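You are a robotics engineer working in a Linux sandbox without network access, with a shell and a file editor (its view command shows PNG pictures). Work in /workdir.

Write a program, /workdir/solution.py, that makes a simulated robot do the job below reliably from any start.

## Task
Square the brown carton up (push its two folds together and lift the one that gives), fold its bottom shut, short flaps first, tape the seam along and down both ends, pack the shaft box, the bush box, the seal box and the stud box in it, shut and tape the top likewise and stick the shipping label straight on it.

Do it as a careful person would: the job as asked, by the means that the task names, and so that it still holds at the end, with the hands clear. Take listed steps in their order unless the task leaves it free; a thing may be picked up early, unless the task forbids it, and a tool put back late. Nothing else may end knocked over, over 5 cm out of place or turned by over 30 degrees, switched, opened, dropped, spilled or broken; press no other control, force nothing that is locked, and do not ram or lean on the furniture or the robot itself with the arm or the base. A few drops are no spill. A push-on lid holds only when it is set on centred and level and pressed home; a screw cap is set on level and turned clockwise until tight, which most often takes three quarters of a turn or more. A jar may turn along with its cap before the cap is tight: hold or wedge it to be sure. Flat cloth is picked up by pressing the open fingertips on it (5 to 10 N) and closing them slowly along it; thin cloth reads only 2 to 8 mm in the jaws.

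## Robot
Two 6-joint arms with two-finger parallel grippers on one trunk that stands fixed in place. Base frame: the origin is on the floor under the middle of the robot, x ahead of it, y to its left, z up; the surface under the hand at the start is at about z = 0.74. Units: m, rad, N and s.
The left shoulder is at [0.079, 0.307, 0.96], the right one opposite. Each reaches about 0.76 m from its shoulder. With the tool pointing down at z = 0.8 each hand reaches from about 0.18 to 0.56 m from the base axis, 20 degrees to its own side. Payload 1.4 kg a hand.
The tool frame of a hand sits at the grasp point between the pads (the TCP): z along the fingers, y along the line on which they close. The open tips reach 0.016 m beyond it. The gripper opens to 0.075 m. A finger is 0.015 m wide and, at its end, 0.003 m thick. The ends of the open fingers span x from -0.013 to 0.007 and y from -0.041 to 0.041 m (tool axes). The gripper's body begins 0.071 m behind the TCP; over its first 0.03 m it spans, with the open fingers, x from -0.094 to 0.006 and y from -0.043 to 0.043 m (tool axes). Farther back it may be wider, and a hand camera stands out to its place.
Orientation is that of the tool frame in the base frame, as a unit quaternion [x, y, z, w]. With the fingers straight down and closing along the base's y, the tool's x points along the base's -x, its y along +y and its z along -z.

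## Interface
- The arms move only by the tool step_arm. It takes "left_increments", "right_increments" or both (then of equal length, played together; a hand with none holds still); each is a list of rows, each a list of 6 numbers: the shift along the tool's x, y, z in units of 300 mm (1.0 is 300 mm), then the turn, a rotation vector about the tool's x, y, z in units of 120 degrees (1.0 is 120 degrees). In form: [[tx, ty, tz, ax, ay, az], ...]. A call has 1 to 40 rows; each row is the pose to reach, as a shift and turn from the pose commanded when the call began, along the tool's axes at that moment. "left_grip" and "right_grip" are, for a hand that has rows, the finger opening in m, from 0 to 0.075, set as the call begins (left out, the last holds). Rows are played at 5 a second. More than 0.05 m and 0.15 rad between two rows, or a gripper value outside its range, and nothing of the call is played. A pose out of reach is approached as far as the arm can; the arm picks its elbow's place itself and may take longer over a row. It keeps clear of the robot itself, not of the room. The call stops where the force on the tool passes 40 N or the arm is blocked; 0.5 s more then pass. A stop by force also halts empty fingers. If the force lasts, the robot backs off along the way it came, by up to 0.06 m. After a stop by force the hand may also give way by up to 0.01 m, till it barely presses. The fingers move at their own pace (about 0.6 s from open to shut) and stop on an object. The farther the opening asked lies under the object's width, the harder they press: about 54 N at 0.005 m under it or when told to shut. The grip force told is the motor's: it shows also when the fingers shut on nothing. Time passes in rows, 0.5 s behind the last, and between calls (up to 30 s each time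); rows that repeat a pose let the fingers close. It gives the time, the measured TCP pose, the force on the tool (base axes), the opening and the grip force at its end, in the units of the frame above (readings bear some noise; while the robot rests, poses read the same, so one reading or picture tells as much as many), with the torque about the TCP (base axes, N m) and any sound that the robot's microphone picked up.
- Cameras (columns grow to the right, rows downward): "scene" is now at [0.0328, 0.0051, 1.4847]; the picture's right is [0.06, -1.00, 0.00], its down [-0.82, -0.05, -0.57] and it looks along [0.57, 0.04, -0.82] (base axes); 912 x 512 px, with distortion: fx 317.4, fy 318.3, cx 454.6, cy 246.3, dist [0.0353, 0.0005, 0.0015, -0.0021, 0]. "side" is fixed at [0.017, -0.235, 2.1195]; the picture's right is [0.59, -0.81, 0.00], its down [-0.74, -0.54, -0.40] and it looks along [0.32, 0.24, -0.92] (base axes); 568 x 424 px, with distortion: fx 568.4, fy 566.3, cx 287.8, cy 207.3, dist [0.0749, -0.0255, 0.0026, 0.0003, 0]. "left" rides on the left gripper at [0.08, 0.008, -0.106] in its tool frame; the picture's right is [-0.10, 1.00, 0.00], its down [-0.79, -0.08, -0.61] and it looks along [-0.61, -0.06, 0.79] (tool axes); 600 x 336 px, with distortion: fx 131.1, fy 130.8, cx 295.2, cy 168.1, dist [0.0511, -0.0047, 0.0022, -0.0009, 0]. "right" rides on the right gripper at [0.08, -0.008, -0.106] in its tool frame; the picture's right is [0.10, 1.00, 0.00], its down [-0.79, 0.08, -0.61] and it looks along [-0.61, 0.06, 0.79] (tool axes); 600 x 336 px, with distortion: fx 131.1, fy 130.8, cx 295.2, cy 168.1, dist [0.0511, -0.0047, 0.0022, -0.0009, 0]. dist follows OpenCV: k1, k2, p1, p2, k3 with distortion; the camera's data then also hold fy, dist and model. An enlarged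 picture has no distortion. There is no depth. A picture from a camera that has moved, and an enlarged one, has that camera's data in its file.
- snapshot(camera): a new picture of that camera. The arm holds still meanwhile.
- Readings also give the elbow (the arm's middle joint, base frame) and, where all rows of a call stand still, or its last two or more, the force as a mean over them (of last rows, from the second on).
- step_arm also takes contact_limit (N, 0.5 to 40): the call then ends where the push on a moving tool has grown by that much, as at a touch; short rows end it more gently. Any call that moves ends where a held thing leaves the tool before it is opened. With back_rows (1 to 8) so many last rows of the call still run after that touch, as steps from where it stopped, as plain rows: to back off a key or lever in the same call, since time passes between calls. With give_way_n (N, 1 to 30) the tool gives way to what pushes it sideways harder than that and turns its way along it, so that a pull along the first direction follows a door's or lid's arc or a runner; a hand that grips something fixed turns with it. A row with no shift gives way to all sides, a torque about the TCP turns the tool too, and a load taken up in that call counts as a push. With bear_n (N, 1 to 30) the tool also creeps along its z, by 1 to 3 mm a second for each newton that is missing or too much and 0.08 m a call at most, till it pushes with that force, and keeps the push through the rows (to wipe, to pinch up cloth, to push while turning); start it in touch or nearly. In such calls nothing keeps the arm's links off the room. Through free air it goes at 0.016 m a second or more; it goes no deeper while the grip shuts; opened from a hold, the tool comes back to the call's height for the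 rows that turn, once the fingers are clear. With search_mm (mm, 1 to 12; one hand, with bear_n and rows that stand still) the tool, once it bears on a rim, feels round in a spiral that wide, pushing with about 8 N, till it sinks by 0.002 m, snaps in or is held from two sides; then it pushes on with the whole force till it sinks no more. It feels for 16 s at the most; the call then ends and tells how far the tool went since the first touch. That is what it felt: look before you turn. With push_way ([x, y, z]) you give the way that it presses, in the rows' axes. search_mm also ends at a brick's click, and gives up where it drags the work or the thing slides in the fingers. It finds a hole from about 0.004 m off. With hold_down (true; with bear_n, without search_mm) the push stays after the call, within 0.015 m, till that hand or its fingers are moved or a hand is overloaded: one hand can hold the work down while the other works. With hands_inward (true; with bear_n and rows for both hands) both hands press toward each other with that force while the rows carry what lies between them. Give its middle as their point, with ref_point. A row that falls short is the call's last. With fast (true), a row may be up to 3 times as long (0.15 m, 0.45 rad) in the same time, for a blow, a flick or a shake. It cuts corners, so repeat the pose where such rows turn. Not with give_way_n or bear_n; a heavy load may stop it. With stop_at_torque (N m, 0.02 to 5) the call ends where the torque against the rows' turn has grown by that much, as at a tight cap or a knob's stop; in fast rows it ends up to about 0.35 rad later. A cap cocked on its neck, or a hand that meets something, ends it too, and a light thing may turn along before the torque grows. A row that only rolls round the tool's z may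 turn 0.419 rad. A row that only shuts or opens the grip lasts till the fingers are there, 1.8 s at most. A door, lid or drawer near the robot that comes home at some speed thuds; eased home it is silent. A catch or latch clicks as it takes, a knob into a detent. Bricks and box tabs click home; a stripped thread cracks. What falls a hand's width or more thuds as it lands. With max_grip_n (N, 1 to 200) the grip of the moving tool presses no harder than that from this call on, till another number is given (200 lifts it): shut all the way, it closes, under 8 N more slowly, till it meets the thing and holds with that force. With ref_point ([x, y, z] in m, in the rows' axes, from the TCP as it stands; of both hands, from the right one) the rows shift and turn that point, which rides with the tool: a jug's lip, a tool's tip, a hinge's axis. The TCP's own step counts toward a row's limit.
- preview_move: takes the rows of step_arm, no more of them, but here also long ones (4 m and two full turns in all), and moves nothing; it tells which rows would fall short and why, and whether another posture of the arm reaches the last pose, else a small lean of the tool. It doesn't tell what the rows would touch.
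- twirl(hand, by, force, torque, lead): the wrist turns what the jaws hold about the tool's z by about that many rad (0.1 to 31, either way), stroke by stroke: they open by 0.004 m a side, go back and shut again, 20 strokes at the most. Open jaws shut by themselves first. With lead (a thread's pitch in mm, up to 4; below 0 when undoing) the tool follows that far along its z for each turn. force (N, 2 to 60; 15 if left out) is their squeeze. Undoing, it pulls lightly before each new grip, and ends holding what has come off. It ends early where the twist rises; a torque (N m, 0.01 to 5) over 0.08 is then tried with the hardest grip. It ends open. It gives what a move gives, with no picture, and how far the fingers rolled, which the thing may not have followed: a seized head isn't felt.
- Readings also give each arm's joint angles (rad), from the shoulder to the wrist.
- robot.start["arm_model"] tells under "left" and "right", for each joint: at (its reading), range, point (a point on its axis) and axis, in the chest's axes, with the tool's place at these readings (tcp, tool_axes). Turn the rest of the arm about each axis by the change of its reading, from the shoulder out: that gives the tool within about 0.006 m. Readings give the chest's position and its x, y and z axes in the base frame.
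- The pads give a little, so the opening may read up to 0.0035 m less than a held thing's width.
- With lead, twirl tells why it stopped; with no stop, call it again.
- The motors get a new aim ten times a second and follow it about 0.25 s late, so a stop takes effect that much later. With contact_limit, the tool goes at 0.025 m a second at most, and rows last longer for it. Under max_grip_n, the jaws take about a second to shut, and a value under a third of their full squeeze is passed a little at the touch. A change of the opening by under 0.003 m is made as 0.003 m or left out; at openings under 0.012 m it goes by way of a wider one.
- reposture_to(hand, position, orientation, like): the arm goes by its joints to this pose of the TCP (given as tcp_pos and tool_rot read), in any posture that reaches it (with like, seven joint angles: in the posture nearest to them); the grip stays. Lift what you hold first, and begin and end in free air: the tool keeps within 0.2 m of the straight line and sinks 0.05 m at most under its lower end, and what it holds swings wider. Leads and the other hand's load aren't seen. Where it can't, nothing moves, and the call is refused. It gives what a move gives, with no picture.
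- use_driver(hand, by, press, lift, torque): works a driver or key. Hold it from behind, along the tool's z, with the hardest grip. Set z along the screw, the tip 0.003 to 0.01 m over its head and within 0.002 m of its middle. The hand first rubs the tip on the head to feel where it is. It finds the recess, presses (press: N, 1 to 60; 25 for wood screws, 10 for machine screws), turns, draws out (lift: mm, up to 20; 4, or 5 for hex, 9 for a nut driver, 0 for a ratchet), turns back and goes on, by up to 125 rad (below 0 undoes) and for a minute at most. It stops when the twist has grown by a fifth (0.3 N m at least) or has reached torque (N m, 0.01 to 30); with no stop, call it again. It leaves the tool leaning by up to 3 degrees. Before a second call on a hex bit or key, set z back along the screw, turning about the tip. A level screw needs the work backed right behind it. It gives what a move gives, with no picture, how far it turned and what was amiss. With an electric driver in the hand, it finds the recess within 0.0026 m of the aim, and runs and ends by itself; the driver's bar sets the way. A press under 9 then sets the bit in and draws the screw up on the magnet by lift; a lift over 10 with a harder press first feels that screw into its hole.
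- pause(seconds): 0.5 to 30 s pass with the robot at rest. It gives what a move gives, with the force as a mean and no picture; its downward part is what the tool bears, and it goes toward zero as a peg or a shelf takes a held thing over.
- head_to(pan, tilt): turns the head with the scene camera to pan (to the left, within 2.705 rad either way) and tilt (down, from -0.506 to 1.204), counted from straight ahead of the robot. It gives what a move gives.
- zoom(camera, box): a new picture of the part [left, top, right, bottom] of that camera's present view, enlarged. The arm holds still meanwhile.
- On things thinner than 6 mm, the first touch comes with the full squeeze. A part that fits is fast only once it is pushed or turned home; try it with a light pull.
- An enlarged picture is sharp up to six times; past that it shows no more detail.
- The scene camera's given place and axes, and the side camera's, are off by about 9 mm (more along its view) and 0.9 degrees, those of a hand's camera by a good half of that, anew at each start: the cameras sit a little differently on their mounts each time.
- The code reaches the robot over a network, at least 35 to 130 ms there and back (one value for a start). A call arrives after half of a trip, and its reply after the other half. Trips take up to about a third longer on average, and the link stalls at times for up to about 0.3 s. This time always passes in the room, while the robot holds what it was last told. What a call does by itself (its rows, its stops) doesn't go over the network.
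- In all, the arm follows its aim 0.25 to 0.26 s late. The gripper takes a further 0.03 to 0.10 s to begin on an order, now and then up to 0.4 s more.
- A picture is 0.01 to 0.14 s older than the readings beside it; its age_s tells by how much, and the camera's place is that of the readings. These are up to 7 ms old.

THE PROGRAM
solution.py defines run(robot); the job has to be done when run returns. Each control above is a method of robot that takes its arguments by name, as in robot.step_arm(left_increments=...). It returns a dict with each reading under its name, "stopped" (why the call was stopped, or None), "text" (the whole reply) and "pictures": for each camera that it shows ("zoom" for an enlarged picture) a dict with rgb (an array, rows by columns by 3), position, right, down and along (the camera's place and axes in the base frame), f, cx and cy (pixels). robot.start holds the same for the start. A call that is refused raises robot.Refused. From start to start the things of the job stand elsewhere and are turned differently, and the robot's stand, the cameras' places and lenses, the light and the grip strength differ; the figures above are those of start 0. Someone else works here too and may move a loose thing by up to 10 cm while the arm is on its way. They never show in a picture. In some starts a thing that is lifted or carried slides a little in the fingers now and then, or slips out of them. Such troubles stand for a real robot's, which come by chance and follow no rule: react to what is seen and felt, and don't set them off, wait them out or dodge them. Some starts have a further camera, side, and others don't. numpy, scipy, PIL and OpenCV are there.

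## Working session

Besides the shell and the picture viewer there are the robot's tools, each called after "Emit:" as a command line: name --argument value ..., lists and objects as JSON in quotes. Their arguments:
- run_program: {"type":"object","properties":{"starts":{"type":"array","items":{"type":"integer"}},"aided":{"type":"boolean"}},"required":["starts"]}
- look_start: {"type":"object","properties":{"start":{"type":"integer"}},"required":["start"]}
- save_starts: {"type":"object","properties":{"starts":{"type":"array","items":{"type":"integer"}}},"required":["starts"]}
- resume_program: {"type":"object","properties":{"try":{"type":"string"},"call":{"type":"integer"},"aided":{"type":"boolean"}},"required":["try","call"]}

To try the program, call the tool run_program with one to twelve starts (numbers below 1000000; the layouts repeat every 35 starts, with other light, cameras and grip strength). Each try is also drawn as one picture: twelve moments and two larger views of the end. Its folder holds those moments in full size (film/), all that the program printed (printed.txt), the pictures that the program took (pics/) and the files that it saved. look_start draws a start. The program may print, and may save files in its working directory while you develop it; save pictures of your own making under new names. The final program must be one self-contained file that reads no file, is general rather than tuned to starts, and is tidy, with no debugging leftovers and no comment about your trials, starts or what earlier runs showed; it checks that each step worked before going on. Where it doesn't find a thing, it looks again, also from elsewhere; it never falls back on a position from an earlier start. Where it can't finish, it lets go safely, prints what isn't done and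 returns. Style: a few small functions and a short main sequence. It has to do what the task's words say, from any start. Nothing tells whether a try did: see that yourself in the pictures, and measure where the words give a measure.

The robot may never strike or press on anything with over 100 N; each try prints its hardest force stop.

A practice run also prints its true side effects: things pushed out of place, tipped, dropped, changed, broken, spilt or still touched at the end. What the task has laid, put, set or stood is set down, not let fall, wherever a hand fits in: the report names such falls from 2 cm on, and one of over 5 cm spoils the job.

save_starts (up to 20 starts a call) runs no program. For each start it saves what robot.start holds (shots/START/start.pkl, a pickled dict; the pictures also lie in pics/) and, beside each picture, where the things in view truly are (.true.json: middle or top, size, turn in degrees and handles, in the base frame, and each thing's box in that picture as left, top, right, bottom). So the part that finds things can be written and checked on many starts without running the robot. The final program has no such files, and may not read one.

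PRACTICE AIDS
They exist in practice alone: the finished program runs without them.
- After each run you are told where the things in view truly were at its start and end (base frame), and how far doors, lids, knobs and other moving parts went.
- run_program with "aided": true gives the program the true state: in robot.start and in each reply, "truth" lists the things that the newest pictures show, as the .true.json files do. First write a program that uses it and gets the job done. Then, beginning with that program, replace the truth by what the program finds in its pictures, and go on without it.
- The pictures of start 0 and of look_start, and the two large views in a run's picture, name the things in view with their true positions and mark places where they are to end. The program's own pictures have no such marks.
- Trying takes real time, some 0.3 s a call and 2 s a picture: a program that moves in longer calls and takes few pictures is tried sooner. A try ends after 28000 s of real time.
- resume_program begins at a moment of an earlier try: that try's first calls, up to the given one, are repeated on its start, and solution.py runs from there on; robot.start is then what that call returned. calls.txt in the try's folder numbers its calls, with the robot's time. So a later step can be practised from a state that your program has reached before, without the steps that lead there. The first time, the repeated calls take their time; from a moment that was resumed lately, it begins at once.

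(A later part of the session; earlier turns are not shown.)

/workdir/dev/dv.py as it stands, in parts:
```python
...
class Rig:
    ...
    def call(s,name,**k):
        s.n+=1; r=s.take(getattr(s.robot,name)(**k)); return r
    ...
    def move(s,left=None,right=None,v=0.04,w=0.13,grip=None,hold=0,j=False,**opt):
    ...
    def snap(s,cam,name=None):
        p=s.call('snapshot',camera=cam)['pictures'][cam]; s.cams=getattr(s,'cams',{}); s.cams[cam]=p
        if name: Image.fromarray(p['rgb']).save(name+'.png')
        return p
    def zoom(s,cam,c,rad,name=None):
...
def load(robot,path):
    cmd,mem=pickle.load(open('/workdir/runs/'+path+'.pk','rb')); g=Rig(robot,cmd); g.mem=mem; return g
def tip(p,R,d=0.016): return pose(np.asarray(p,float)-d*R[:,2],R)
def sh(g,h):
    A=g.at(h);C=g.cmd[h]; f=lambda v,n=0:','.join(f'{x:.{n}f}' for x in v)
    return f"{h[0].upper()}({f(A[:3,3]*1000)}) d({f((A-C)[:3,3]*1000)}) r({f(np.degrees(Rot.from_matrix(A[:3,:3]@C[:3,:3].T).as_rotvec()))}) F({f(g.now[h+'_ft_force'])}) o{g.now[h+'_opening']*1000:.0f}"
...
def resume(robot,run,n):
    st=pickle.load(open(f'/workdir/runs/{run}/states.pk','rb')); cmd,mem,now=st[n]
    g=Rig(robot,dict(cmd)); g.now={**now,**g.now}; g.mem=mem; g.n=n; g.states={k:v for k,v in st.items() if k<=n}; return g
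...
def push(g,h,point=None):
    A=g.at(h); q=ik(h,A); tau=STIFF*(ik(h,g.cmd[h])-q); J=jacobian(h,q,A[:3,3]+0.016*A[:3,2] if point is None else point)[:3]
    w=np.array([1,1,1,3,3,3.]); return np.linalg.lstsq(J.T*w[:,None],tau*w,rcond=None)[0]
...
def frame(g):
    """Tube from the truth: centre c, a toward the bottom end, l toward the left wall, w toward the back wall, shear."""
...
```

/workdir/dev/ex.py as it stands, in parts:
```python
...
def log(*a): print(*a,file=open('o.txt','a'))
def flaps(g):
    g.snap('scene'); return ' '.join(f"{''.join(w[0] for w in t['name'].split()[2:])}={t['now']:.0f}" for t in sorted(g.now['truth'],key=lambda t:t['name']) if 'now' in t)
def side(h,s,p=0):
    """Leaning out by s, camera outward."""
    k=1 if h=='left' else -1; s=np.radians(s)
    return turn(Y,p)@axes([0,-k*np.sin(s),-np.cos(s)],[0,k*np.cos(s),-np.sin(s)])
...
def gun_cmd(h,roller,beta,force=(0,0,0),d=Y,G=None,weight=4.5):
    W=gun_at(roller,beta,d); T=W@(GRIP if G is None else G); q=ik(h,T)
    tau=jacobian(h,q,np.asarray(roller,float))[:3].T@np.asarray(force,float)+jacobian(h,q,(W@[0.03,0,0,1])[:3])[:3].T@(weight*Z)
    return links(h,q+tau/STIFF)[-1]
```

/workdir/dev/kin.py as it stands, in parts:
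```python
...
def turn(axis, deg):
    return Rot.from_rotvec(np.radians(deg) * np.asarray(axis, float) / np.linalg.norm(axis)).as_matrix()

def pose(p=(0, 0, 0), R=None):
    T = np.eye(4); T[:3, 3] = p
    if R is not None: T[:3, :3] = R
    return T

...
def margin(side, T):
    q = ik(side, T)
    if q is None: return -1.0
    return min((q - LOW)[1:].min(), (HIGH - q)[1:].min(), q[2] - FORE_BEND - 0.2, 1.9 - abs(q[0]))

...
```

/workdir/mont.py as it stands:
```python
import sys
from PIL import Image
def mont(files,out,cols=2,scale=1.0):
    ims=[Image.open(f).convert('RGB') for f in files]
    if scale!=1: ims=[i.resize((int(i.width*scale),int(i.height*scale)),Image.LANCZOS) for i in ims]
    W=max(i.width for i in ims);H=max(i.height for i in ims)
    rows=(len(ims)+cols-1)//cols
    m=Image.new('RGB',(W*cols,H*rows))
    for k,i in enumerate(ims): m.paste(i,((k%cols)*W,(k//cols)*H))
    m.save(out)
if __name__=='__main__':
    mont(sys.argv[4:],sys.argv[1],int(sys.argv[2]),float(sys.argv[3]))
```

View /workdir/v/a.png

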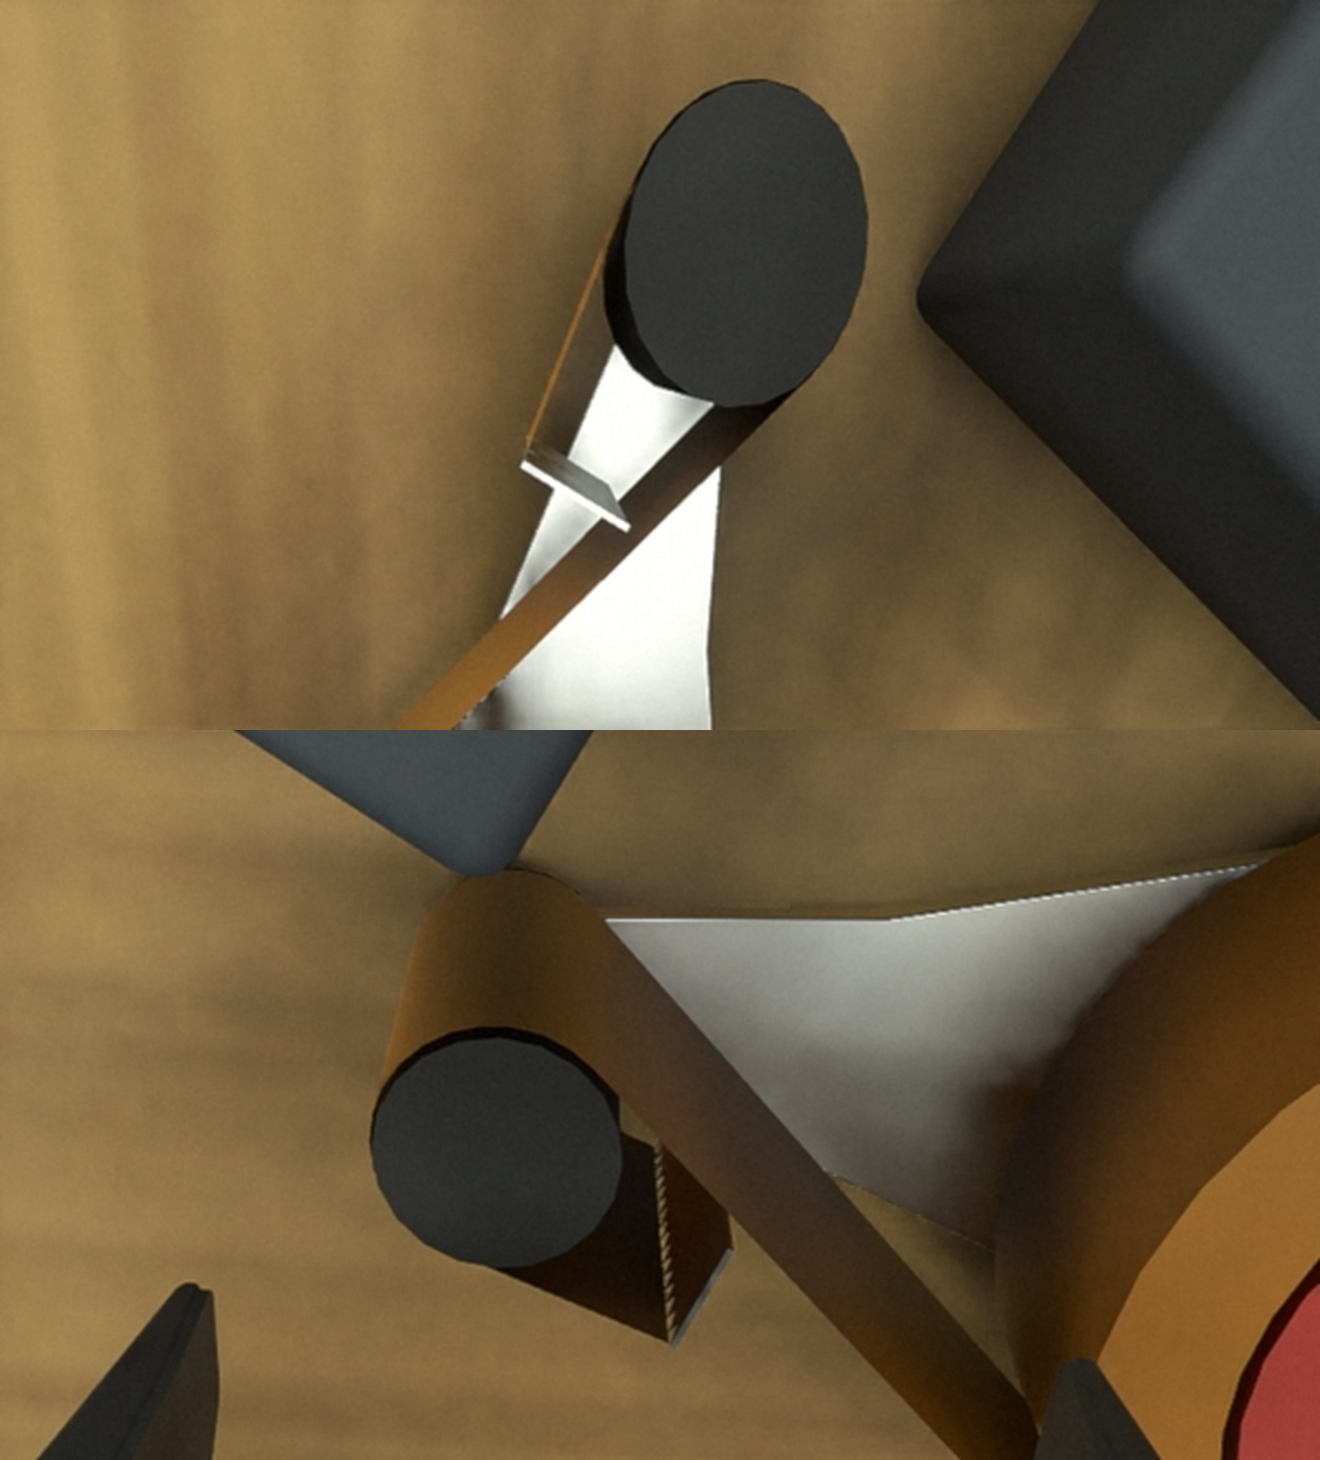

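```bash
cd /workdir; cat > /tmp/t.py <<'E'
import sys; sys.path.insert(0,'/workdir/dev')
from ex import *
for n,pts in (('a',dict(roller=(748,243),tip=(522,465),inner=(628,528),tapeA=(400,728),tapeB=(720,467),r1=(765,80),r2=(735,405))),('b',dict(roller=(497,422),tip=(673,615),inner=(732,518),tapeA=(960,728),tapeB=(625,375),r1=(372,410),r2=(620,425)))):
    c=pickle.load(open(f'runs/047_start31/{n}.pkl','rb')); W=pose([0.433,-0.297,0.769],turn(Z,-70))
    for z in (0.794,0.798):
      print(n,z,end=' ')
      for k,(u,v) in pts.items():
        d=np.array(c['along'])+(u/2.2-c['cx'])/c['f']*np.array(c['right'])+(v/2.2-c['cy'])/c['f']*np.array(c['down'])
        p=c['position']+d*(z-c['position'][2])/d[2]; print(k,((np.linalg.inv(W)@np.r_[p,1])[:2]*1000).round(0),end=' ')
      print()
E
python3 /tmp/t.py; python3 - <<'E'
import json,glob
for f in sorted(glob.glob('/workdir/shots/31/pics/*scene.true.json')):
    for t in json.load(open(f)) if isinstance(json.load(open(f)),list) else json.load(open(f)).get('things'):
        if 'tape' in t['name'] or 'label' in t['name']: print(t)
E
```

```text
a 0.794 roller [140. -49.] tip [128. -22.] inner [120. -32.] tapeA [106.  -0.] tapeB [123. -43.] r1 [150. -52.] r2 [127. -45.] 
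a 0.798 roller [139. -48.] tip [128. -22.] inner [120. -32.] tapeA [107.  -1.] tapeB [123. -43.] r1 [150. -51.] r2 [128. -45.] 
b 0.794 roller [149. -50.] tip [138. -25.] inner [130. -34.] tapeA [112.  -3.] tapeB [136. -51.] r1 [160. -54.] r2 [138. -47.] 
b 0.798 roller [148. -52.] tip [137. -27.] inner [129. -36.] tapeA [112.  -6.] tapeB [135. -53.] r1 [159. -56.] r2 [137. -49.] 
{'name': 'shipping label', 'centre': [0.3, -0.462, 0.815], 'size': [0.076, 0.114, 0.0], 'yaw': -118.0, 'tilt': 0, 'foot_top_z': [0.814, 0.816], 'box': [635, 214, 642, 259]}
{'name': 'red tape gun', 'centre': [0.48, -0.273, 0.769], 'size': [0.307, 0.125, 0.058], 'yaw': 5.0, 'tilt': 0, 'foot_top_z': [0.74, 0.798], 'handles': [[0.389, -0.298, 0.769]], 'box': [484, 180, 547, 246]}
```

```bash
cd /workdir; cat > solution.py <<'E'
import sys; sys.path.insert(0,'/workdir/dev')
from ex import *
def run(robot):
    g=resume(robot,'043_start31',14); g.snap('scene')
    for n,(x,b,y0) in enumerate(((0.485,0,-0.10),(0.42,-45,-0.12),(0.36,25,-0.09),(0.44,-25,-0.22))):
        p=np.array([x,y0,0.775 if n<3 else 0.762]); 
        g.move(right=gun_cmd('right',p+0.04*Z,b),j=True)
        for i,(dy,dz,F) in enumerate(((0,0.01,0),(0,0,5),(0,0,14),(0.04,0,14),(0.08,0,14),(0.08,0.04,0))):
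            r=g.move(right=gun_cmd('right',p+[0,dy,dz],b,-F*Z),v=0.01,hold=8*(i==2)); log(n,dy,dz,F,push(g,'right',p+[0,dy,dz]).round(1),sh(g,'right'),[v for k,v in r.items() if 'sound' in k])
            if i in(4,): g.zoom('left',p+[0,dy/2,0.0],0.08,'b%d'%n)
        g.zoom('side',p+[0,0.06,0],0.12,'c%d'%n); log([t['name'] for t in g.now['truth']])
    g.end()
E
python3 - <<'E'
import sys; sys.path.insert(0,'/workdir/dev')
from ex import *
for n,(x,b,y0) in enumerate(((0.485,0,-0.10),(0.42,-45,-0.12),(0.36,25,-0.09),(0.44,-25,-0.22))):
    print([round(margin('right',gun_cmd('right',[x,y0+dy,0.775+dz],b,-F*Z)),2) for dy,dz,F in ((0,0.04,0),(0,0,14),(0.08,0,14),(0.08,0.04,0))])
E
```

```text
[np.float64(0.45), np.float64(0.52), np.float64(0.65), np.float64(0.51)]
[np.float64(0.4), np.float64(0.31), np.float64(0.42), np.float64(0.42)]
[np.float64(0.02), np.float64(-0.11), np.float64(0.09), np.float64(0.2)]
[np.float64(0.41), np.float64(0.33), np.float64(0.45), np.float64(0.45)]
```

```bash
cd /workdir; sed -i 's/(0.36,25,-0.09)/(0.39,22,-0.06)/' solution.py
```

```text
(no output)
```

Emit:
resume_program --try "043_start31" --call 14 --aided true

```text
start 31: the program ran to its end; ended at 97 s after 42 calls; force stops 0; side effects: spares carton left is still touched; sp gun is still touched; picture: runs/048_start31/film.png
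truly, at the start (base frame, m): brown carton middle [0.357, 0.168, 0.742], turned -90.0 degrees; shaft box middle [0.648, 0.315, 0.765], turned 13.0 degrees; brown carton inside top [0.313, 0.167, 0.828], turned -90.0 degrees; bush box middle [0.5, 0.406, 0.757], turned 10.0 degrees; seal box middle [0.57, 0.203, 0.753], turned 54.0 degrees; stud box middle [0.367, 0.39, 0.754], turned -4.0 degrees; shipping label middle [0.3, -0.462, 0.815], turned -118.0 degrees; brown carton back bottom flap middle [0.265, -0.003, 0.752], turned to 0.0 degrees (shut 90.0, open 0.0); brown carton back wall middle [0.359, -0.002, 0.752], turned to 178.0 degrees (shut 90.0, open 0.0); brown carton left bottom flap middle [0.267, 0.202, 0.749], turned to 0.0 degrees (shut 90.0, open 0.0); brown carton left wall middle [0.357, 0.203, 0.749], turned to 2.0 degrees (shut 90.0, open 0.0); brown carton back top flap middle [0.452, -0.001, 0.752], turned to 0.0 degrees (shut 90.0, open 0.0); brown carton front bottom flap middle [0.264, 0.167, 0.742], turned to 0.0 degrees (shut 90.0, open 0.0); brown carton left top flap middle [0.447, 0.204, 0.749], turned to 0.0 degrees (shut 90.0, open 0.0); brown carton front top flap middle [0.451, 0.168, 0.742], turned to 0.0 degrees (shut 90.0, open 0.0); red tape gun middle [0.48, -0.273, 0.769], turned 5.0 degrees
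truly, at the end (base frame, m): brown carton middle [0.357, 0.168, 0.742], turned -90.0 degrees; shaft box middle [0.648, 0.315, 0.765], turned 13.0 degrees; brown carton inside top [0.313, 0.168, 0.828], turned -90.0 degrees; bush box middle [0.5, 0.406, 0.757], turned 10.0 degrees; seal box middle [0.57, 0.203, 0.753], turned 54.0 degrees; stud box middle [0.367, 0.39, 0.754], turned -4.0 degrees; shipping label middle [0.3, -0.462, 0.815], turned -118.0 degrees; red tape gun middle [0.448, -0.132, 0.938], turned -91.0 degrees; brown carton left wall middle [0.357, 0.203, 0.749], turned to 2.0 degrees (shut 90.0, open 0.0); brown carton left top flap middle [0.447, 0.204, 0.749], turned to 0.0 degrees (shut 90.0, open 0.0); brown carton front top flap middle [0.451, 0.168, 0.742], turned to 0.0 degrees (shut 90.0, open 0.0); brown carton left bottom flap middle [0.267, 0.203, 0.749], turned to 0.0 degrees (shut 90.0, open 0.0); brown carton front bottom flap middle [0.263, 0.167, 0.742], turned to 0.0 degrees (shut 90.0, open 0.0); brown carton back top flap middle [0.452, -0.001, 0.751], turned to 0.4 degrees (shut 90.0, open 0.0); brown carton back wall middle [0.358, -0.002, 0.752], turned to 178.0 degrees (shut 90.0, open 0.0); brown carton back bottom flap middle [0.264, -0.002, 0.752], turned to 0.0 degrees (shut 90.0, open 0.0)
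truly, parts that move: brown carton back bottom flap turns from 90 (shut) to 0 (open) degrees: 0 at the start, 0 to 0 on the way, 0 at the end; brown carton back wall turns from 90 (shut) to 0 (open) degrees: 178 at the start, 178 to 178 on the way, 178 at the end; brown carton left bottom flap turns from 90 (shut) to 0 (open) degrees: 0 at the start, 0 to 0 on the way, 0 at the end; brown carton left wall turns from 90 (shut) to 0 (open) degrees: 2 at the start, 2 to 2 on the way, 2 at the end; brown carton back top flap turns from 90 (shut) to 0 (open) degrees: 0 at the start, 0 to 0.6 on the way, 0.4 at the end; brown carton front bottom flap turns from 90 (shut) to 0 (open) degrees: 0 at the start, 0 to 0 on the way, 0 at the end; brown carton left top flap turns from 90 (shut) to 0 (open) degrees: 0 at the start, 0 to 0 on the way, 0 at the end; brown carton front top flap turns from 90 (shut) to 0 (open) degrees: 0 at the start, 0 to 0 on the way, 0 at the end
```

```bash
cd /workdir; rm -f v/a.png; cat runs/048_start31/o.txt; python3 mont.py v/a.png 4 0.75 runs/048_start31/{b0,b1,b2,b3,c0,c1,c2,c3}.png
```

```text
0 0 0.01 0 [ 0.6 -0.4  3.1] R(490,-132,982) d(-4,-1,-31) r(-3,6,-0) F(1,-0,1) o22 []
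0 0 0 5 [ 2.6  0.1 -3.4] R(488,-132,970) d(1,3,12) r(2,-2,0) F(-4,-2,4) o22 []
0 0 0 14 [ 0.3 -0.4 -9.9] R(488,-132,965) d(27,21,83) r(13,-16,-0) F(-2,-1,10) o22 []
0 0.04 0 14 [  1.1   1.8 -11.6] R(490,-103,966) d(26,13,83) r(11,-15,-1) F(-2,-2,12) o22 []
0 0.08 0 14 [  0.9   2.1 -11.8] R(490,-64,966) d(24,13,82) r(12,-13,-2) F(-2,-3,12) o22 []
0 0.08 0.04 0 [-1.4 -0.9  5.5] R(489,-52,1004) d(-4,-2,-38) r(-5,5,0) F(3,1,-10) o22 []
['brown carton', 'shaft box', 'brown carton inside', 'bush box', 'seal box', 'stud box', 'shipping label', 'red tape gun', 'brown carton left wall', 'brown carton left top flap', 'brown carton front top flap', 'brown carton left bottom flap', 'brown carton front bottom flap', 'brown carton back top flap', 'brown carton back wall', 'brown carton back bottom flap']
1 0 0.01 0 [0.3 0.3 3.4] R(425,-7,947) d(-1,-1,-14) r(-0,2,0) F(-1,0,-3) o22 []
1 0 0 5 [0.3 0.7 3.2] R(422,-11,920) d(-2,-4,-15) r(-1,2,-0) F(-2,-2,-2) o22 []
1 0 0 14 [-0.3  0.8 -4.4] R(422,-10,917) d(2,-1,10) r(-4,-1,-0) F(0,1,4) o22 []
1 0.04 0 14 [-1.6  4.5 -2.8] R(423,8,902) d(2,-23,-4) r(-10,2,-3) F(-1,-4,4) o22 []
1 0.08 0 14 [-1.2  8.1 -0.5] R(423,26,882) d(2,-45,-21) r(-17,5,-6) F(-1,-9,2) o22 []
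1 0.08 0.04 0 [-0.5  0.9  5.5] R(424,71,969) d(-1,-2,-24) r(-1,2,0) F(-0,-1,-5) o22 []
['brown carton', 'shaft box', 'brown carton inside', 'bush box', 'seal box', 'stud box', 'shipping label', 'red tape gun', 'brown carton left wall', 'brown carton left top flap', 'brown carton front top flap', 'brown carton left bottom flap', 'brown carton front bottom flap', 'brown carton back top flap', 'brown carton back wall', 'brown carton back bottom flap']
2 0 0.01 0 [-2.3 -2.   5.5] R(395,-161,953) d(-5,-4,-31) r(-5,5,-0) F(-1,1,-0) o22 []
2 0 0 5 [ 1.2  0.2 -3.1] R(395,-161,947) d(4,5,19) r(5,-3,0) F(-1,-2,-2) o22 []
2 0 0 14 [  2.3   0.9 -12.4] R(393,-164,940) d(32,29,87) r(21,-17,-1) F(-1,-0,12) o22 []
2 0.04 0 14 [ -1.2   0.  -10. ] R(396,-129,941) d(32,29,86) r(23,-16,-3) F(0,-3,10) o22 []
2 0.08 0 14 [ -0.9   0.2 -10.5] R(396,-88,941) d(28,32,84) r(25,-15,-2) F(1,-2,14) o22 []
2 0.08 0.04 0 [-2.  -1.9  5.3] R(394,-82,980) d(-4,-5,-32) r(-6,4,-0) F(2,2,-7) o22 []
['brown carton', 'shaft box', 'brown carton inside', 'bush box', 'seal box', 'stud box', 'shipping label', 'red tape gun', 'brown carton left wall', 'brown carton left top flap', 'brown carton front top flap', 'brown carton left bottom flap', 'brown carton front bottom flap', 'brown carton back wall', 'brown carton back top flap', 'brown carton back bottom flap']
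3 0 0.01 0 [ 0.1 -0.1  3.9] R(445,-168,963) d(-4,-1,-25) r(-2,4,-0) F(-0,1,-2) o22 []
3 0 0 5 [ 1.4 -0.5 -1.7] R(444,-169,950) d(1,1,4) r(1,-1,-0) F(1,1,1) o22 []
3 0 0 14 [ 0.2 -0.4 -9.1] R(443,-168,947) d(17,11,55) r(4,-11,1) F(-1,-0,10) o22 []
3 0.04 0 14 [ 0.4  1.3 -9.5] R(442,-137,942) d(13,2,45) r(1,-8,-1) F(-0,-3,9) o22 []
3 0.08 0 14 [  1.    2.1 -10. ] R(441,-102,938) d(9,-3,38) r(-1,-6,-2) F(-1,-4,8) o22 []
3 0.08 0.04 0 [-1.6  0.2  6. ] R(444,-89,987) d(-3,-2,-28) r(-2,4,0) F(-2,-3,-2) o22 []
['brown carton', 'shaft box', 'brown carton inside', 'bush box', 'seal box', 'stud box', 'shipping label', 'red tape gun', 'brown carton left wall', 'brown carton left top flap', 'brown carton front top flap', 'brown carton left bottom flap', 'brown carton front bottom flap', 'brown carton back top flap', 'brown carton back wall', 'brown carton back bottom flap']
```

View /workdir/v/a.png

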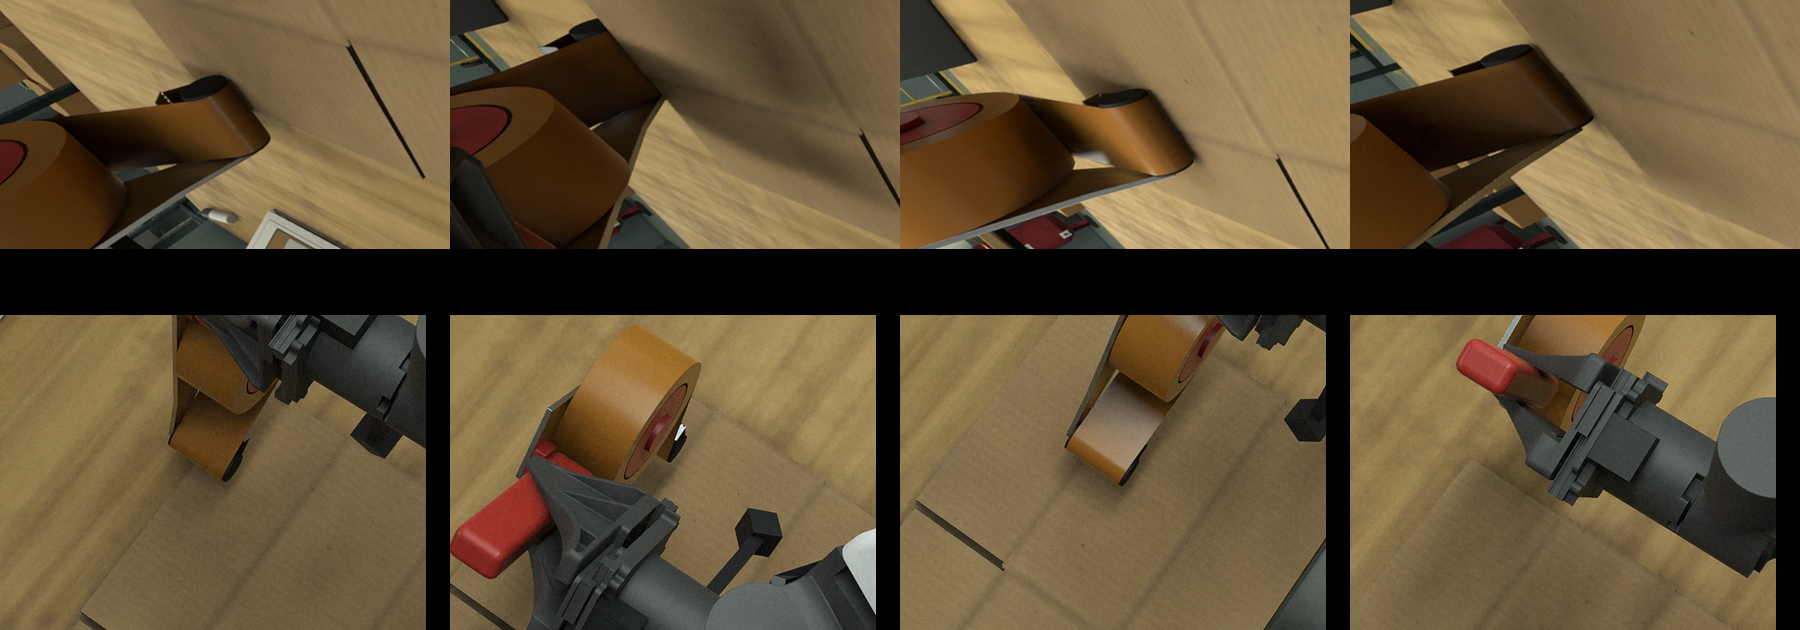

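```bash
cd /workdir; cat runs/042_start31/solution.py; cat runs/042_start31/printed.txt | tail -20; cat runs/042_start31/o.txt 2>/dev/null | tail -20; python3 - <<'E'
import sys; sys.path.insert(0,'/workdir/dev')
from ex import *
c=np.array([0.399,0.027,0.9265])
for s in (60,65,70,75,80):
  for p in (0,-15,-30,15):
    out=[]
    for h,k in (('left',1),('right',-1)):
        out.append([round(margin(h,tip(c+[k*(0.087-0.066*np.sin(f)+o*np.cos(f)),0,0.066*np.cos(f)+o*np.sin(f)+dz],side(h,s,p))),2) for f,o,dz in ((0,0.03,0.04),(0,0.03,0),(0.8,0,0),(1.57,0,0))])
    print(s,p,np.array(out).ravel())
E
```

```text
import sys; sys.path.insert(0,'/workdir/dev')
from ex import *
def run(robot):
    g=resume(robot,'039_start31',109); g.snap('scene')
    c=frame(g)['c']; zh=c[2]+0.047; Rz=turn(Z,3)
    def P(h,th,r=0.066,out=0):
        k=1 if h=='left' else -1; t=np.radians(th)
        return tip(np.r_[c[:2],0]+Rz@[0,k*(0.122-r*np.sin(t)+out),zh+r*np.cos(t)],Rz@side(h,np.interp(th,[0,70,130],[45,45,15]),0))
    b=lambda *a,**k: {h:P(h,*a,**k) for h in ('left','right')}
    arc=lambda ts: {h:[P(h,t) for t in ts] for h in ('left','right')}
    def fl():
        g.snap('scene'); t=g.truth(); return t['left bottom flap']['now'],t['right bottom flap']['now']
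    for a0,a1 in ((0,100),(100,120),(120,135),(135,145),(145,155)):
        g.move(**arc(range(a0,a1+1,5)),v=0.02); print(a1,fl(),push(g,'left').round(1),push(g,'right').round(1))
    g.zoom('scene',c,0.3,'a')
    for hold in (0,30,60,120):
        for i in range(hold//30): g.call('pause',seconds=30)
        s=fl(); g.move(**arc(range(155,59,-15)),v=0.03); print(hold,s,'->',fl(),g.n)
        if hold<120: g.move(**arc(range(65,156,10)),v=0.03)
    g.move(**b(0,out=0.03)); g.call('pause',seconds=30); print(flaps(g))
    g.end()
100 (98.9, 105.5) [ 1.2 -0.7 -3.8] [ 0.3  0.5 -1.9]
120 (115.7, 120.9) [ 0.7  0.5 -4.3] [-0.1 -0.9 -2. ]
135 (128.9, 133.7) [ 0.5  1.  -4.8] [ 0.  -1.3 -2.4]
145 (138.2, 145.0) [ 0.3  1.7 -3.7] [-0.1 -2.1 -0.2]
155 (150.0, 155.6) [ 0.2  2.2 -1.9] [-0.1 -2.2  0.6]
0 (150.0, 155.6) -> (84.7, 88.6) 124
30 (151.4, 156.3) -> (92.5, 95.6) 129
60 (152.1, 156.4) -> (92.9, 95.7) 135
120 (152.2, 156.9) -> (93.0, 96.0) 143
bbf=-1 bw=92 fbf=-1 lbf=93 ltf=0 lw=88 rbf=96 rtf=-0 rw=88
60 0 [0.29 0.55 0.58 0.59 0.82 0.82 0.72 0.7 ]
60 -15 [0.64 0.64 0.68 0.69 0.93 0.79 0.86 0.83]
60 -30 [0.71 0.71 0.77 0.79 0.78 0.64 0.78 0.73]
60 15 [-1.   -1.    0.5   0.5   0.66  0.66  0.58  0.57]
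65 0 [0.47 0.47 0.5  0.51 0.76 0.76 0.65 0.63]
65 -15 [0.54 0.54 0.58 0.6  0.85 0.71 0.77 0.75]
65 -30 [0.61 0.61 0.66 0.68 0.71 0.58 0.73 0.69]
65 15 [-1.    0.12  0.42  0.43  0.61  0.61  0.52  0.51]
70 0 [0.39 0.39 0.42 0.43 0.7  0.7  0.58 0.56]
70 -15 [0.45 0.45 0.49 0.51 0.76 0.63 0.69 0.66]
70 -30 [0.51 0.51 0.56 0.58 0.65 0.52 0.68 0.66]
70 15 [0.12 0.33 0.35 0.35 0.57 0.57 0.47 0.46]
75 0 [0.31 0.31 0.34 0.35 0.64 0.64 0.52 0.5 ]
75 -15 [0.37 0.37 0.41 0.42 0.68 0.56 0.61 0.59]
75 -30 [0.41 0.41 0.46 0.48 0.58 0.46 0.64 0.63]
75 15 [0.26 0.26 0.28 0.29 0.53 0.53 0.43 0.41]
80 0 [0.24 0.24 0.28 0.29 0.6  0.56 0.47 0.45]
80 -15 [0.28 0.28 0.33 0.34 0.6  0.49 0.54 0.51]
80 -30 [0.32 0.32 0.37 0.38 0.52 0.41 0.6  0.57]
80 15 [0.2  0.2  0.23 0.24 0.51 0.51 0.4  0.38]
```

```bash
cd /workdir; cat > solution.py <<'E'
import sys; sys.path.insert(0,'/workdir/dev')
from ex import *
def run(robot):
    g=resume(robot,'042_start31',146); g.snap('scene')
    f=frame(g); c=f['c']; zh=c[2]+0.0505; Rz=turn(Z,3.5); print(f,g.cmd['left'][:3,3],g.cmd['right'][:3,3])
    def P(h,th,r=0.066,out=0.006,dy=0,dz=0):
        k=1 if h=='left' else -1; t=np.radians(th)
        return tip(np.r_[c[:2],0]+Rz@[k*(0.087-r*np.sin(t)+out*np.cos(t)),k*dy,zh+r*np.cos(t)+out*np.sin(t)+dz],Rz@side(h,70,0))
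    H=('left','right')
    g.move(**{h:[P(h,0,out=-0.087,dy=0.17,dz=0.02),P(h,0,out=0.035,dy=0.17,dz=0.02),P(h,0,out=0.035,dy=0.0,dz=0.02),P(h,0,out=0.025)] for h in H}); log(flaps(g))
    for a0,a1 in ((0,10),(10,30),(30,60),(60,80),(80,90),(90,100)):
        g.move(**{h:[P(h,t) for t in range(a0,a1+1,5)] for h in H},v=0.02); s=flaps(g); f=frame(g)
        log(a1,g.n,s,push(g,'left').round(1),push(g,'right').round(1),f['c'],np.degrees(np.arctan2(-f['l'][0],f['l'][1])).round(1))
        if a1 in(30,100): g.zoom('scene',c,0.2,'a%d'%a1)
    g.call('pause',seconds=30); log(flaps(g))
    g.move(**{h:[P(h,t) for t in range(90,39,-10)]+[P(h,40,dy=0.17,dz=0.03)] for h in H},v=0.02); log(g.n,flaps(g)); g.zoom('scene',c,0.2,'b')
    g.end()
E
```

```text
(no output)
```

Emit:
resume_program --try "042_start31" --call 146 --aided true

```text
start 31: the program ran to its end; ended at 576 s after 2 calls; force stops 0; side effects: none; picture: runs/049_start31/film.png
truly, at the start (base frame, m): brown carton middle [0.357, 0.168, 0.742], turned -90.0 degrees; shaft box middle [0.648, 0.315, 0.765], turned 13.0 degrees; brown carton inside top [0.313, 0.167, 0.828], turned -90.0 degrees; bush box middle [0.5, 0.406, 0.757], turned 10.0 degrees; seal box middle [0.57, 0.203, 0.753], turned 54.0 degrees; stud box middle [0.367, 0.39, 0.754], turned -4.0 degrees; shipping label middle [0.3, -0.462, 0.815], turned -118.0 degrees; brown carton back bottom flap middle [0.265, -0.003, 0.752], turned to 0.0 degrees (shut 90.0, open 0.0); brown carton back wall middle [0.359, -0.002, 0.752], turned to 178.0 degrees (shut 90.0, open 0.0); brown carton left bottom flap middle [0.267, 0.202, 0.749], turned to 0.0 degrees (shut 90.0, open 0.0); brown carton left wall middle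 [0.357, 0.203, 0.749], turned to 2.0 degrees (shut 90.0, open 0.0); brown carton back top flap middle [0.452, -0.001, 0.752], turned to 0.0 degrees (shut 90.0, open 0.0); brown carton front bottom flap middle [0.264, 0.167, 0.742], turned to 0.0 degrees (shut 90.0, open 0.0); brown carton left top flap middle [0.447, 0.204, 0.749], turned to 0.0 degrees (shut 90.0, open 0.0); brown carton front top flap middle [0.451, 0.168, 0.742], turned to 0.0 degrees (shut 90.0, open 0.0); red tape gun middle [0.48, -0.273, 0.769], turned 5.0 degrees
truly, at the end (base frame, m): brown carton middle [0.312, 0.025, 0.876], turned -86.0 degrees; shaft box middle [0.648, 0.315, 0.765], turned 13.0 degrees; brown carton inside top [0.399, 0.03, 0.921], turned -86.0 degrees; bush box middle [0.5, 0.406, 0.757], turned 10.0 degrees; seal box middle [0.57, 0.203, 0.753], turned 54.0 degrees; stud box middle [0.366, 0.389, 0.754], turned -4.0 degrees; shipping label middle [0.3, -0.462, 0.815], turned -118.0 degrees; brown carton left bottom flap middle [0.392, 0.105, 0.921], turned to 93.0 degrees (shut 90.0, open 0.0); brown carton right bottom flap middle [0.406, -0.052, 0.919], turned to 96.0 degrees (shut 90.0, open 0.0); brown carton left wall middle [0.391, 0.148, 0.876], turned to 87.7 degrees (shut 90.0, open 0.0); brown carton right wall middle [0.407, -0.095, 0.876], turned to 87.7 degrees (shut 90.0, open 0.0); brown carton front bottom flap middle [0.311, 0.024, 0.97], turned to -1.4 degrees (shut 90.0, open 0.0); brown carton back bottom flap middle [0.487, 0.029, 0.97], turned to -1.4 degrees (shut 90.0, open 0.0); brown carton back wall middle [0.486, 0.029, 0.876], turned to 92.3 degrees (shut 90.0, open 0.0); brown carton right top flap middle [0.407, -0.095, 0.787],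 turned to -0.0 degrees (shut 90.0, open 0.0); brown carton left top flap middle [0.391, 0.148, 0.787], turned to 0.3 degrees (shut 90.0, open 0.0)
truly, parts that move: brown carton back bottom flap turns from 90 (shut) to 0 (open) degrees: 0 at the start, -1.5 to 0 on the way, -1.4 at the end; brown carton back wall turns from 90 (shut) to 0 (open) degrees: 178 at the start, 92.2 to 178 on the way, 92.3 at the end; brown carton left bottom flap turns from 90 (shut) to 0 (open) degrees: 0 at the start, 0 to 152.2 on the way, 93 at the end; brown carton left wall turns from 90 (shut) to 0 (open) degrees: 2 at the start, 2 to 87.8 on the way, 87.7 at the end; brown carton back top flap turns from 90 (shut) to 0 (open) degrees: 0 at the start, 0 to 2.1 on the way, 1.9 at the end; brown carton front bottom flap turns from 90 (shut) to 0 (open) degrees: 0 at the start, -1.5 to 0 on the way, -1.4 at the end; brown carton left top flap turns from 90 (shut) to 0 (open) degrees: 0 at the start, 0 to 0.3 on the way, 0.3 at the end; brown carton front top flap turns from 90 (shut) to 0 (open) degrees: 0 at the start, 0 to 0 on the way, 0 at the end
{'c': array([0.3995, 0.0273, 0.876 ]), 'a': array([0., 0., 1.]), 'l': array([-0.0445,  0.999 ,  0.    ]), 'w': array([1.    , 0.0044, 0.    ]), 's': np.float64(87.7)} [0.3905 0.1904 1.0003] [ 0.4075 -0.1358  1.0003]
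  MARGIN left 7 14 -0.19 [0.51   0.2194 1.018 ] [ 0.1362  0.8191  0.7991  1.7268 -1.2141  1.7875]
  STOP 148  ['row 7 (row 7: joint 4 at its end (1 is at the shoulder); short by 0.021 m and 0.017 rad)']
```

```bash
cd /workdir; rm -f v/a.png; cat runs/049_start31/o.txt; python3 mont.py v/a.png 2 0.9 runs/049_start31/{a30,a100,b}.png
```

```text
cat: runs/049_start31/o.txt: No such file or directory
Traceback (most recent call last):
  File "/workdir/mont.py", line 12, in <module>
    mont(sys.argv[4:],sys.argv[1],int(sys.argv[2]),float(sys.argv[3]))
    ~~~~^^^^^^^^^^^^^^^^^^^^^^^^^^^^^^^^^^^^^^^^^^^^^^^^^^^^^^^^^^^^^^
  File "/workdir/mont.py", line 4, in mont
    ims=[Image.open(f).convert('RGB') for f in files]
         ~~~~~~~~~~^^^
FileNotFoundError: [Errno 2] No such file or directory: 'runs/049_start31/a30.png'
```

View /workdir/v/a.png

```text
The path /workdir/v/a.png does not exist. Please provide a valid path.
```

```bash
cd /workdir; python3 - <<'E'
import sys; sys.path.insert(0,'/workdir/dev')
from ex import *
c=np.array([0.3995,0.027,0.9265]); Rz=turn(Z,3.5)
for s in (70,75,80):
  for p in (0,-15,-30):
    def P(h,th,r=0.066,out=0.006,dy=0,dz=0):
        k=1 if h=='left' else -1; t=np.radians(th)
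        return tip(c+Rz@[k*(0.087-r*np.sin(t)+out*np.cos(t)),k*dy,r*np.cos(t)+out*np.sin(t)+dz],Rz@side(h,s,p))
    print(s,p,[[float(round(margin(h,T),2)) for T in [P(h,0,out=-0.087,dy=0.16),P(h,0,out=0.035,dy=0.16),P(h,0,out=0.035,dy=0.0),P(h,0,out=0.025),P(h,90),P(h,40,dy=0.16,dz=0.02)]] for h in ('left','right')])
E
```

```text
70 0 [[0.19, -0.02, 0.42, 0.42, 0.47, 0.12], [0.27, 0.3, 0.62, 0.6, 0.5, 0.28]]
70 -15 [[0.26, 0.3, 0.49, 0.5, 0.56, 0.29], [0.31, 0.3, 0.64, 0.67, 0.59, 0.31]]
70 -30 [[0.25, 0.29, 0.56, 0.56, 0.64, 0.28], [0.3, 0.29, 0.52, 0.54, 0.68, 0.3]]
75 0 [[0.09, -0.1, 0.35, 0.35, 0.41, 0.02], [0.2, 0.19, 0.56, 0.54, 0.44, 0.2]]
75 -15 [[0.07, 0.2, 0.41, 0.41, 0.48, 0.13], [0.22, 0.14, 0.57, 0.6, 0.51, 0.22]]
75 -30 [[0.04, 0.19, 0.46, 0.47, 0.55, 0.11], [0.2, 0.1, 0.46, 0.49, 0.58, 0.2]]
80 0 [[-0.12, -0.29, 0.28, 0.29, 0.35, -0.16], [0.04, -0.08, 0.51, 0.49, 0.38, 0.03]]
80 -15 [[-0.23, -0.04, 0.33, 0.33, 0.4, -0.14], [0.04, -0.2, 0.5, 0.53, 0.44, -0.04]]
80 -30 [[-0.35, -0.09, 0.37, 0.38, 0.45, -0.22], [-0.0, -0.32, 0.41, 0.44, 0.49, -0.1]]
```

```bash
cd /workdir; sed -i 's/side(h,70,0))/side(h,70,-15))/; s/dy=0.17,dz=0.02)/dy=0.16)/g; s/dy=0.0,dz=0.02/dy=0.0/; s/dy=0.17,dz=0.03/dy=0.16,dz=0.02/' solution.py; cat solution.py
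```

```text
import sys; sys.path.insert(0,'/workdir/dev')
from ex import *
def run(robot):
    g=resume(robot,'042_start31',146); g.snap('scene')
    f=frame(g); c=f['c']; zh=c[2]+0.0505; Rz=turn(Z,3.5); print(f,g.cmd['left'][:3,3],g.cmd['right'][:3,3])
    def P(h,th,r=0.066,out=0.006,dy=0,dz=0):
        k=1 if h=='left' else -1; t=np.radians(th)
        return tip(np.r_[c[:2],0]+Rz@[k*(0.087-r*np.sin(t)+out*np.cos(t)),k*dy,zh+r*np.cos(t)+out*np.sin(t)+dz],Rz@side(h,70,-15))
    H=('left','right')
    g.move(**{h:[P(h,0,out=-0.087,dy=0.16),P(h,0,out=0.035,dy=0.16),P(h,0,out=0.035,dy=0.0),P(h,0,out=0.025)] for h in H}); log(flaps(g))
    for a0,a1 in ((0,10),(10,30),(30,60),(60,80),(80,90),(90,100)):
        g.move(**{h:[P(h,t) for t in range(a0,a1+1,5)] for h in H},v=0.02); s=flaps(g); f=frame(g)
        log(a1,g.n,s,push(g,'left').round(1),push(g,'right').round(1),f['c'],np.degrees(np.arctan2(-f['l'][0],f['l'][1])).round(1))
        if a1 in(30,100): g.zoom('scene',c,0.2,'a%d'%a1)
    g.call('pause',seconds=30); log(flaps(g))
    g.move(**{h:[P(h,t) for t in range(90,39,-10)]+[P(h,40,dy=0.16,dz=0.02)] for h in H},v=0.02); log(g.n,flaps(g)); g.zoom('scene',c,0.2,'b')
    g.end()
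```

Emit:
resume_program --try "042_start31" --call 146 --aided true

```text
start 31: the program ran to its end; ended at 621 s after 22 calls; force stops 0; side effects: none; picture: runs/050_start31/film.png
truly, at the start (base frame, m): brown carton middle [0.357, 0.168, 0.742], turned -90.0 degrees; shaft box middle [0.648, 0.315, 0.765], turned 13.0 degrees; brown carton inside top [0.313, 0.167, 0.828], turned -90.0 degrees; bush box middle [0.5, 0.406, 0.757], turned 10.0 degrees; seal box middle [0.57, 0.203, 0.753], turned 54.0 degrees; stud box middle [0.367, 0.39, 0.754], turned -4.0 degrees; shipping label middle [0.3, -0.462, 0.815], turned -118.0 degrees; brown carton back bottom flap middle [0.265, -0.003, 0.752], turned to 0.0 degrees (shut 90.0, open 0.0); brown carton back wall middle [0.359, -0.002, 0.752], turned to 178.0 degrees (shut 90.0, open 0.0); brown carton left bottom flap middle [0.267, 0.202, 0.749], turned to 0.0 degrees (shut 90.0, open 0.0); brown carton left wall middle [0.357, 0.203, 0.749], turned to 2.0 degrees (shut 90.0, open 0.0); brown carton back top flap middle [0.452, -0.001, 0.752], turned to 0.0 degrees (shut 90.0, open 0.0); brown carton front bottom flap middle [0.264, 0.167, 0.742], turned to 0.0 degrees (shut 90.0, open 0.0); brown carton left top flap middle [0.447, 0.204, 0.749], turned to 0.0 degrees (shut 90.0, open 0.0); brown carton front top flap middle [0.451, 0.168, 0.742], turned to 0.0 degrees (shut 90.0, open 0.0); red tape gun middle [0.48, -0.273, 0.769], turned 5.0 degrees
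truly, at the end (base frame, m): brown carton middle [0.37, -0.001, 0.876], turned -77.0 degrees; shaft box middle [0.648, 0.315, 0.765], turned 13.0 degrees; brown carton inside top [0.455, 0.019, 0.921], turned -77.0 degrees; bush box middle [0.5, 0.406, 0.757], turned 10.0 degrees; seal box middle [0.57, 0.203, 0.753], turned 54.0 degrees; stud box middle [0.366, 0.389, 0.754], turned -4.0 degrees; shipping label middle [0.3, -0.462, 0.815], turned -118.0 degrees; brown carton left bottom flap middle [0.438, 0.095, 0.921], turned to 92.9 degrees (shut 90.0, open 0.0); brown carton left wall middle [0.428, 0.137, 0.876], turned to 89.7 degrees (shut 90.0, open 0.0); brown carton front bottom flap middle [0.378, 0.001, 0.97], turned to 9.3 degrees (shut 90.0, open 0.0); brown carton right bottom flap middle [0.473, -0.059, 0.918], turned to 95.9 degrees (shut 90.0, open 0.0); brown carton right wall middle [0.482, -0.1, 0.876], turned to 89.7 degrees (shut 90.0, open 0.0); brown carton back bottom flap middle [0.52, 0.033, 0.964], turned to 29.5 degrees (shut 90.0, open 0.0); brown carton left top flap middle [0.428, 0.137, 0.786], turned to 0.3 degrees (shut 90.0, open 0.0); brown carton back wall middle [0.54, 0.037, 0.876], turned to 90.3 degrees (shut 90.0, open 0.0); brown carton right top flap middle [0.482, -0.101, 0.786], turned to -0.0 degrees (shut 90.0, open 0.0)
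truly, parts that move: brown carton back bottom flap turns from 90 (shut) to 0 (open) degrees: 0 at the start, -1.4 to 58.8 on the way, 29.5 at the end; brown carton back wall turns from 90 (shut) to 0 (open) degrees: 178 at the start, 90.3 to 178 on the way, 90.3 at the end; brown carton left bottom flap turns from 90 (shut) to 0 (open) degrees: 0 at the start, 0 to 93 on the way, 92.9 at the end; brown carton left wall turns from 90 (shut) to 0 (open) degrees: 2 at the start, 2 to 89.7 on the way, 89.7 at the end; brown carton back top flap turns from 90 (shut) to 0 (open) degrees: 0 at the start, 0 to 10.5 on the way, 10.5 at the end; brown carton front bottom flap turns from 90 (shut) to 0 (open) degrees: 0 at the start, -1.4 to 23.9 on the way, 9.3 at the end; brown carton left top flap turns from 90 (shut) to 0 (open) degrees: 0 at the start, 0 to 0.3 on the way, 0.3 at the end; brown carton front top flap turns from 90 (shut) to 0 (open) degrees: 0 at the start, -15 to 0.2 on the way, -15 at the end
{'c': array([0.3995, 0.0273, 0.876 ]), 'a': array([0., 0., 1.]), 'l': array([-0.0445,  0.999 ,  0.    ]), 'w': array([1.    , 0.0044, 0.    ]), 's': np.float64(87.7)} [0.3905 0.1904 1.0003] [ 0.4075 -0.1358  1.0003]
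```

```bash
cd /workdir; rm -f v/a.png; R=$(ls -d runs/* | tail -1); echo $R; cat $R/o.txt; python3 mont.py v/a.png 2 0.9 $R/{a30,a100,b}.png
```

```text
runs/050_start31
bbf=2 btf=1 bw=92 fbf=2 ftf=0 lbf=93 lw=88 rbf=96 rw=88
10 151 bbf=10 btf=1 bw=92 fbf=11 ftf=-0 lbf=93 lw=88 rbf=96 rw=88 [-1.7 -1.9 -0.8] [ 1.8  2.6 -0.5] [ 0.403  -0.0041  0.876 ] 7.4
30 153 bbf=20 btf=3 bw=92 fbf=17 ftf=-4 lbf=93 lw=88 rbf=96 rw=88 [-2.9 -3.4 -1.3] [ 3.6  5.8 -2.5] [ 0.4104 -0.0003  0.876 ] 10.8
60 156 bbf=47 btf=6 bw=92 fbf=19 ftf=-6 lbf=93 lw=88 rbf=96 rw=88 [-3.5 -2.2 -2.5] [ 4.4  5.3 -5.1] [0.4354 0.0131 0.876 ] 11.9
80 158 bbf=59 btf=10 bw=92 fbf=24 ftf=-10 lbf=93 lw=88 rbf=96 rw=88 [-3.1 -2.9 -4.3] [ 5.2  6.3 -7.9] [0.4433 0.0166 0.875 ] 11.0
90 160 bbf=30 bw=92 fbf=20 ftf=-10 lbf=93 ltf=0 lw=88 rbf=96 rw=88 [-1.9 -2.7 -4.8] [ 4.3  5.4 -8.8] [0.4577 0.0209 0.875 ] 10.6
100 162 bbf=30 bw=92 fbf=18 ftf=-14 lbf=93 ltf=0 lw=88 rbf=96 rw=88 [-1.4 -4.4 -7. ] [  4.3   6.3 -10.3] [0.4649 0.0222 0.8733] 10.9
bbf=30 bw=92 fbf=18 ftf=-15 lbf=93 ltf=0 lw=88 rbf=96 rw=88
166 bbf=30 bw=90 fbf=9 lbf=93 ltf=0 lw=90 rbf=96 rtf=-0 rw=90
```

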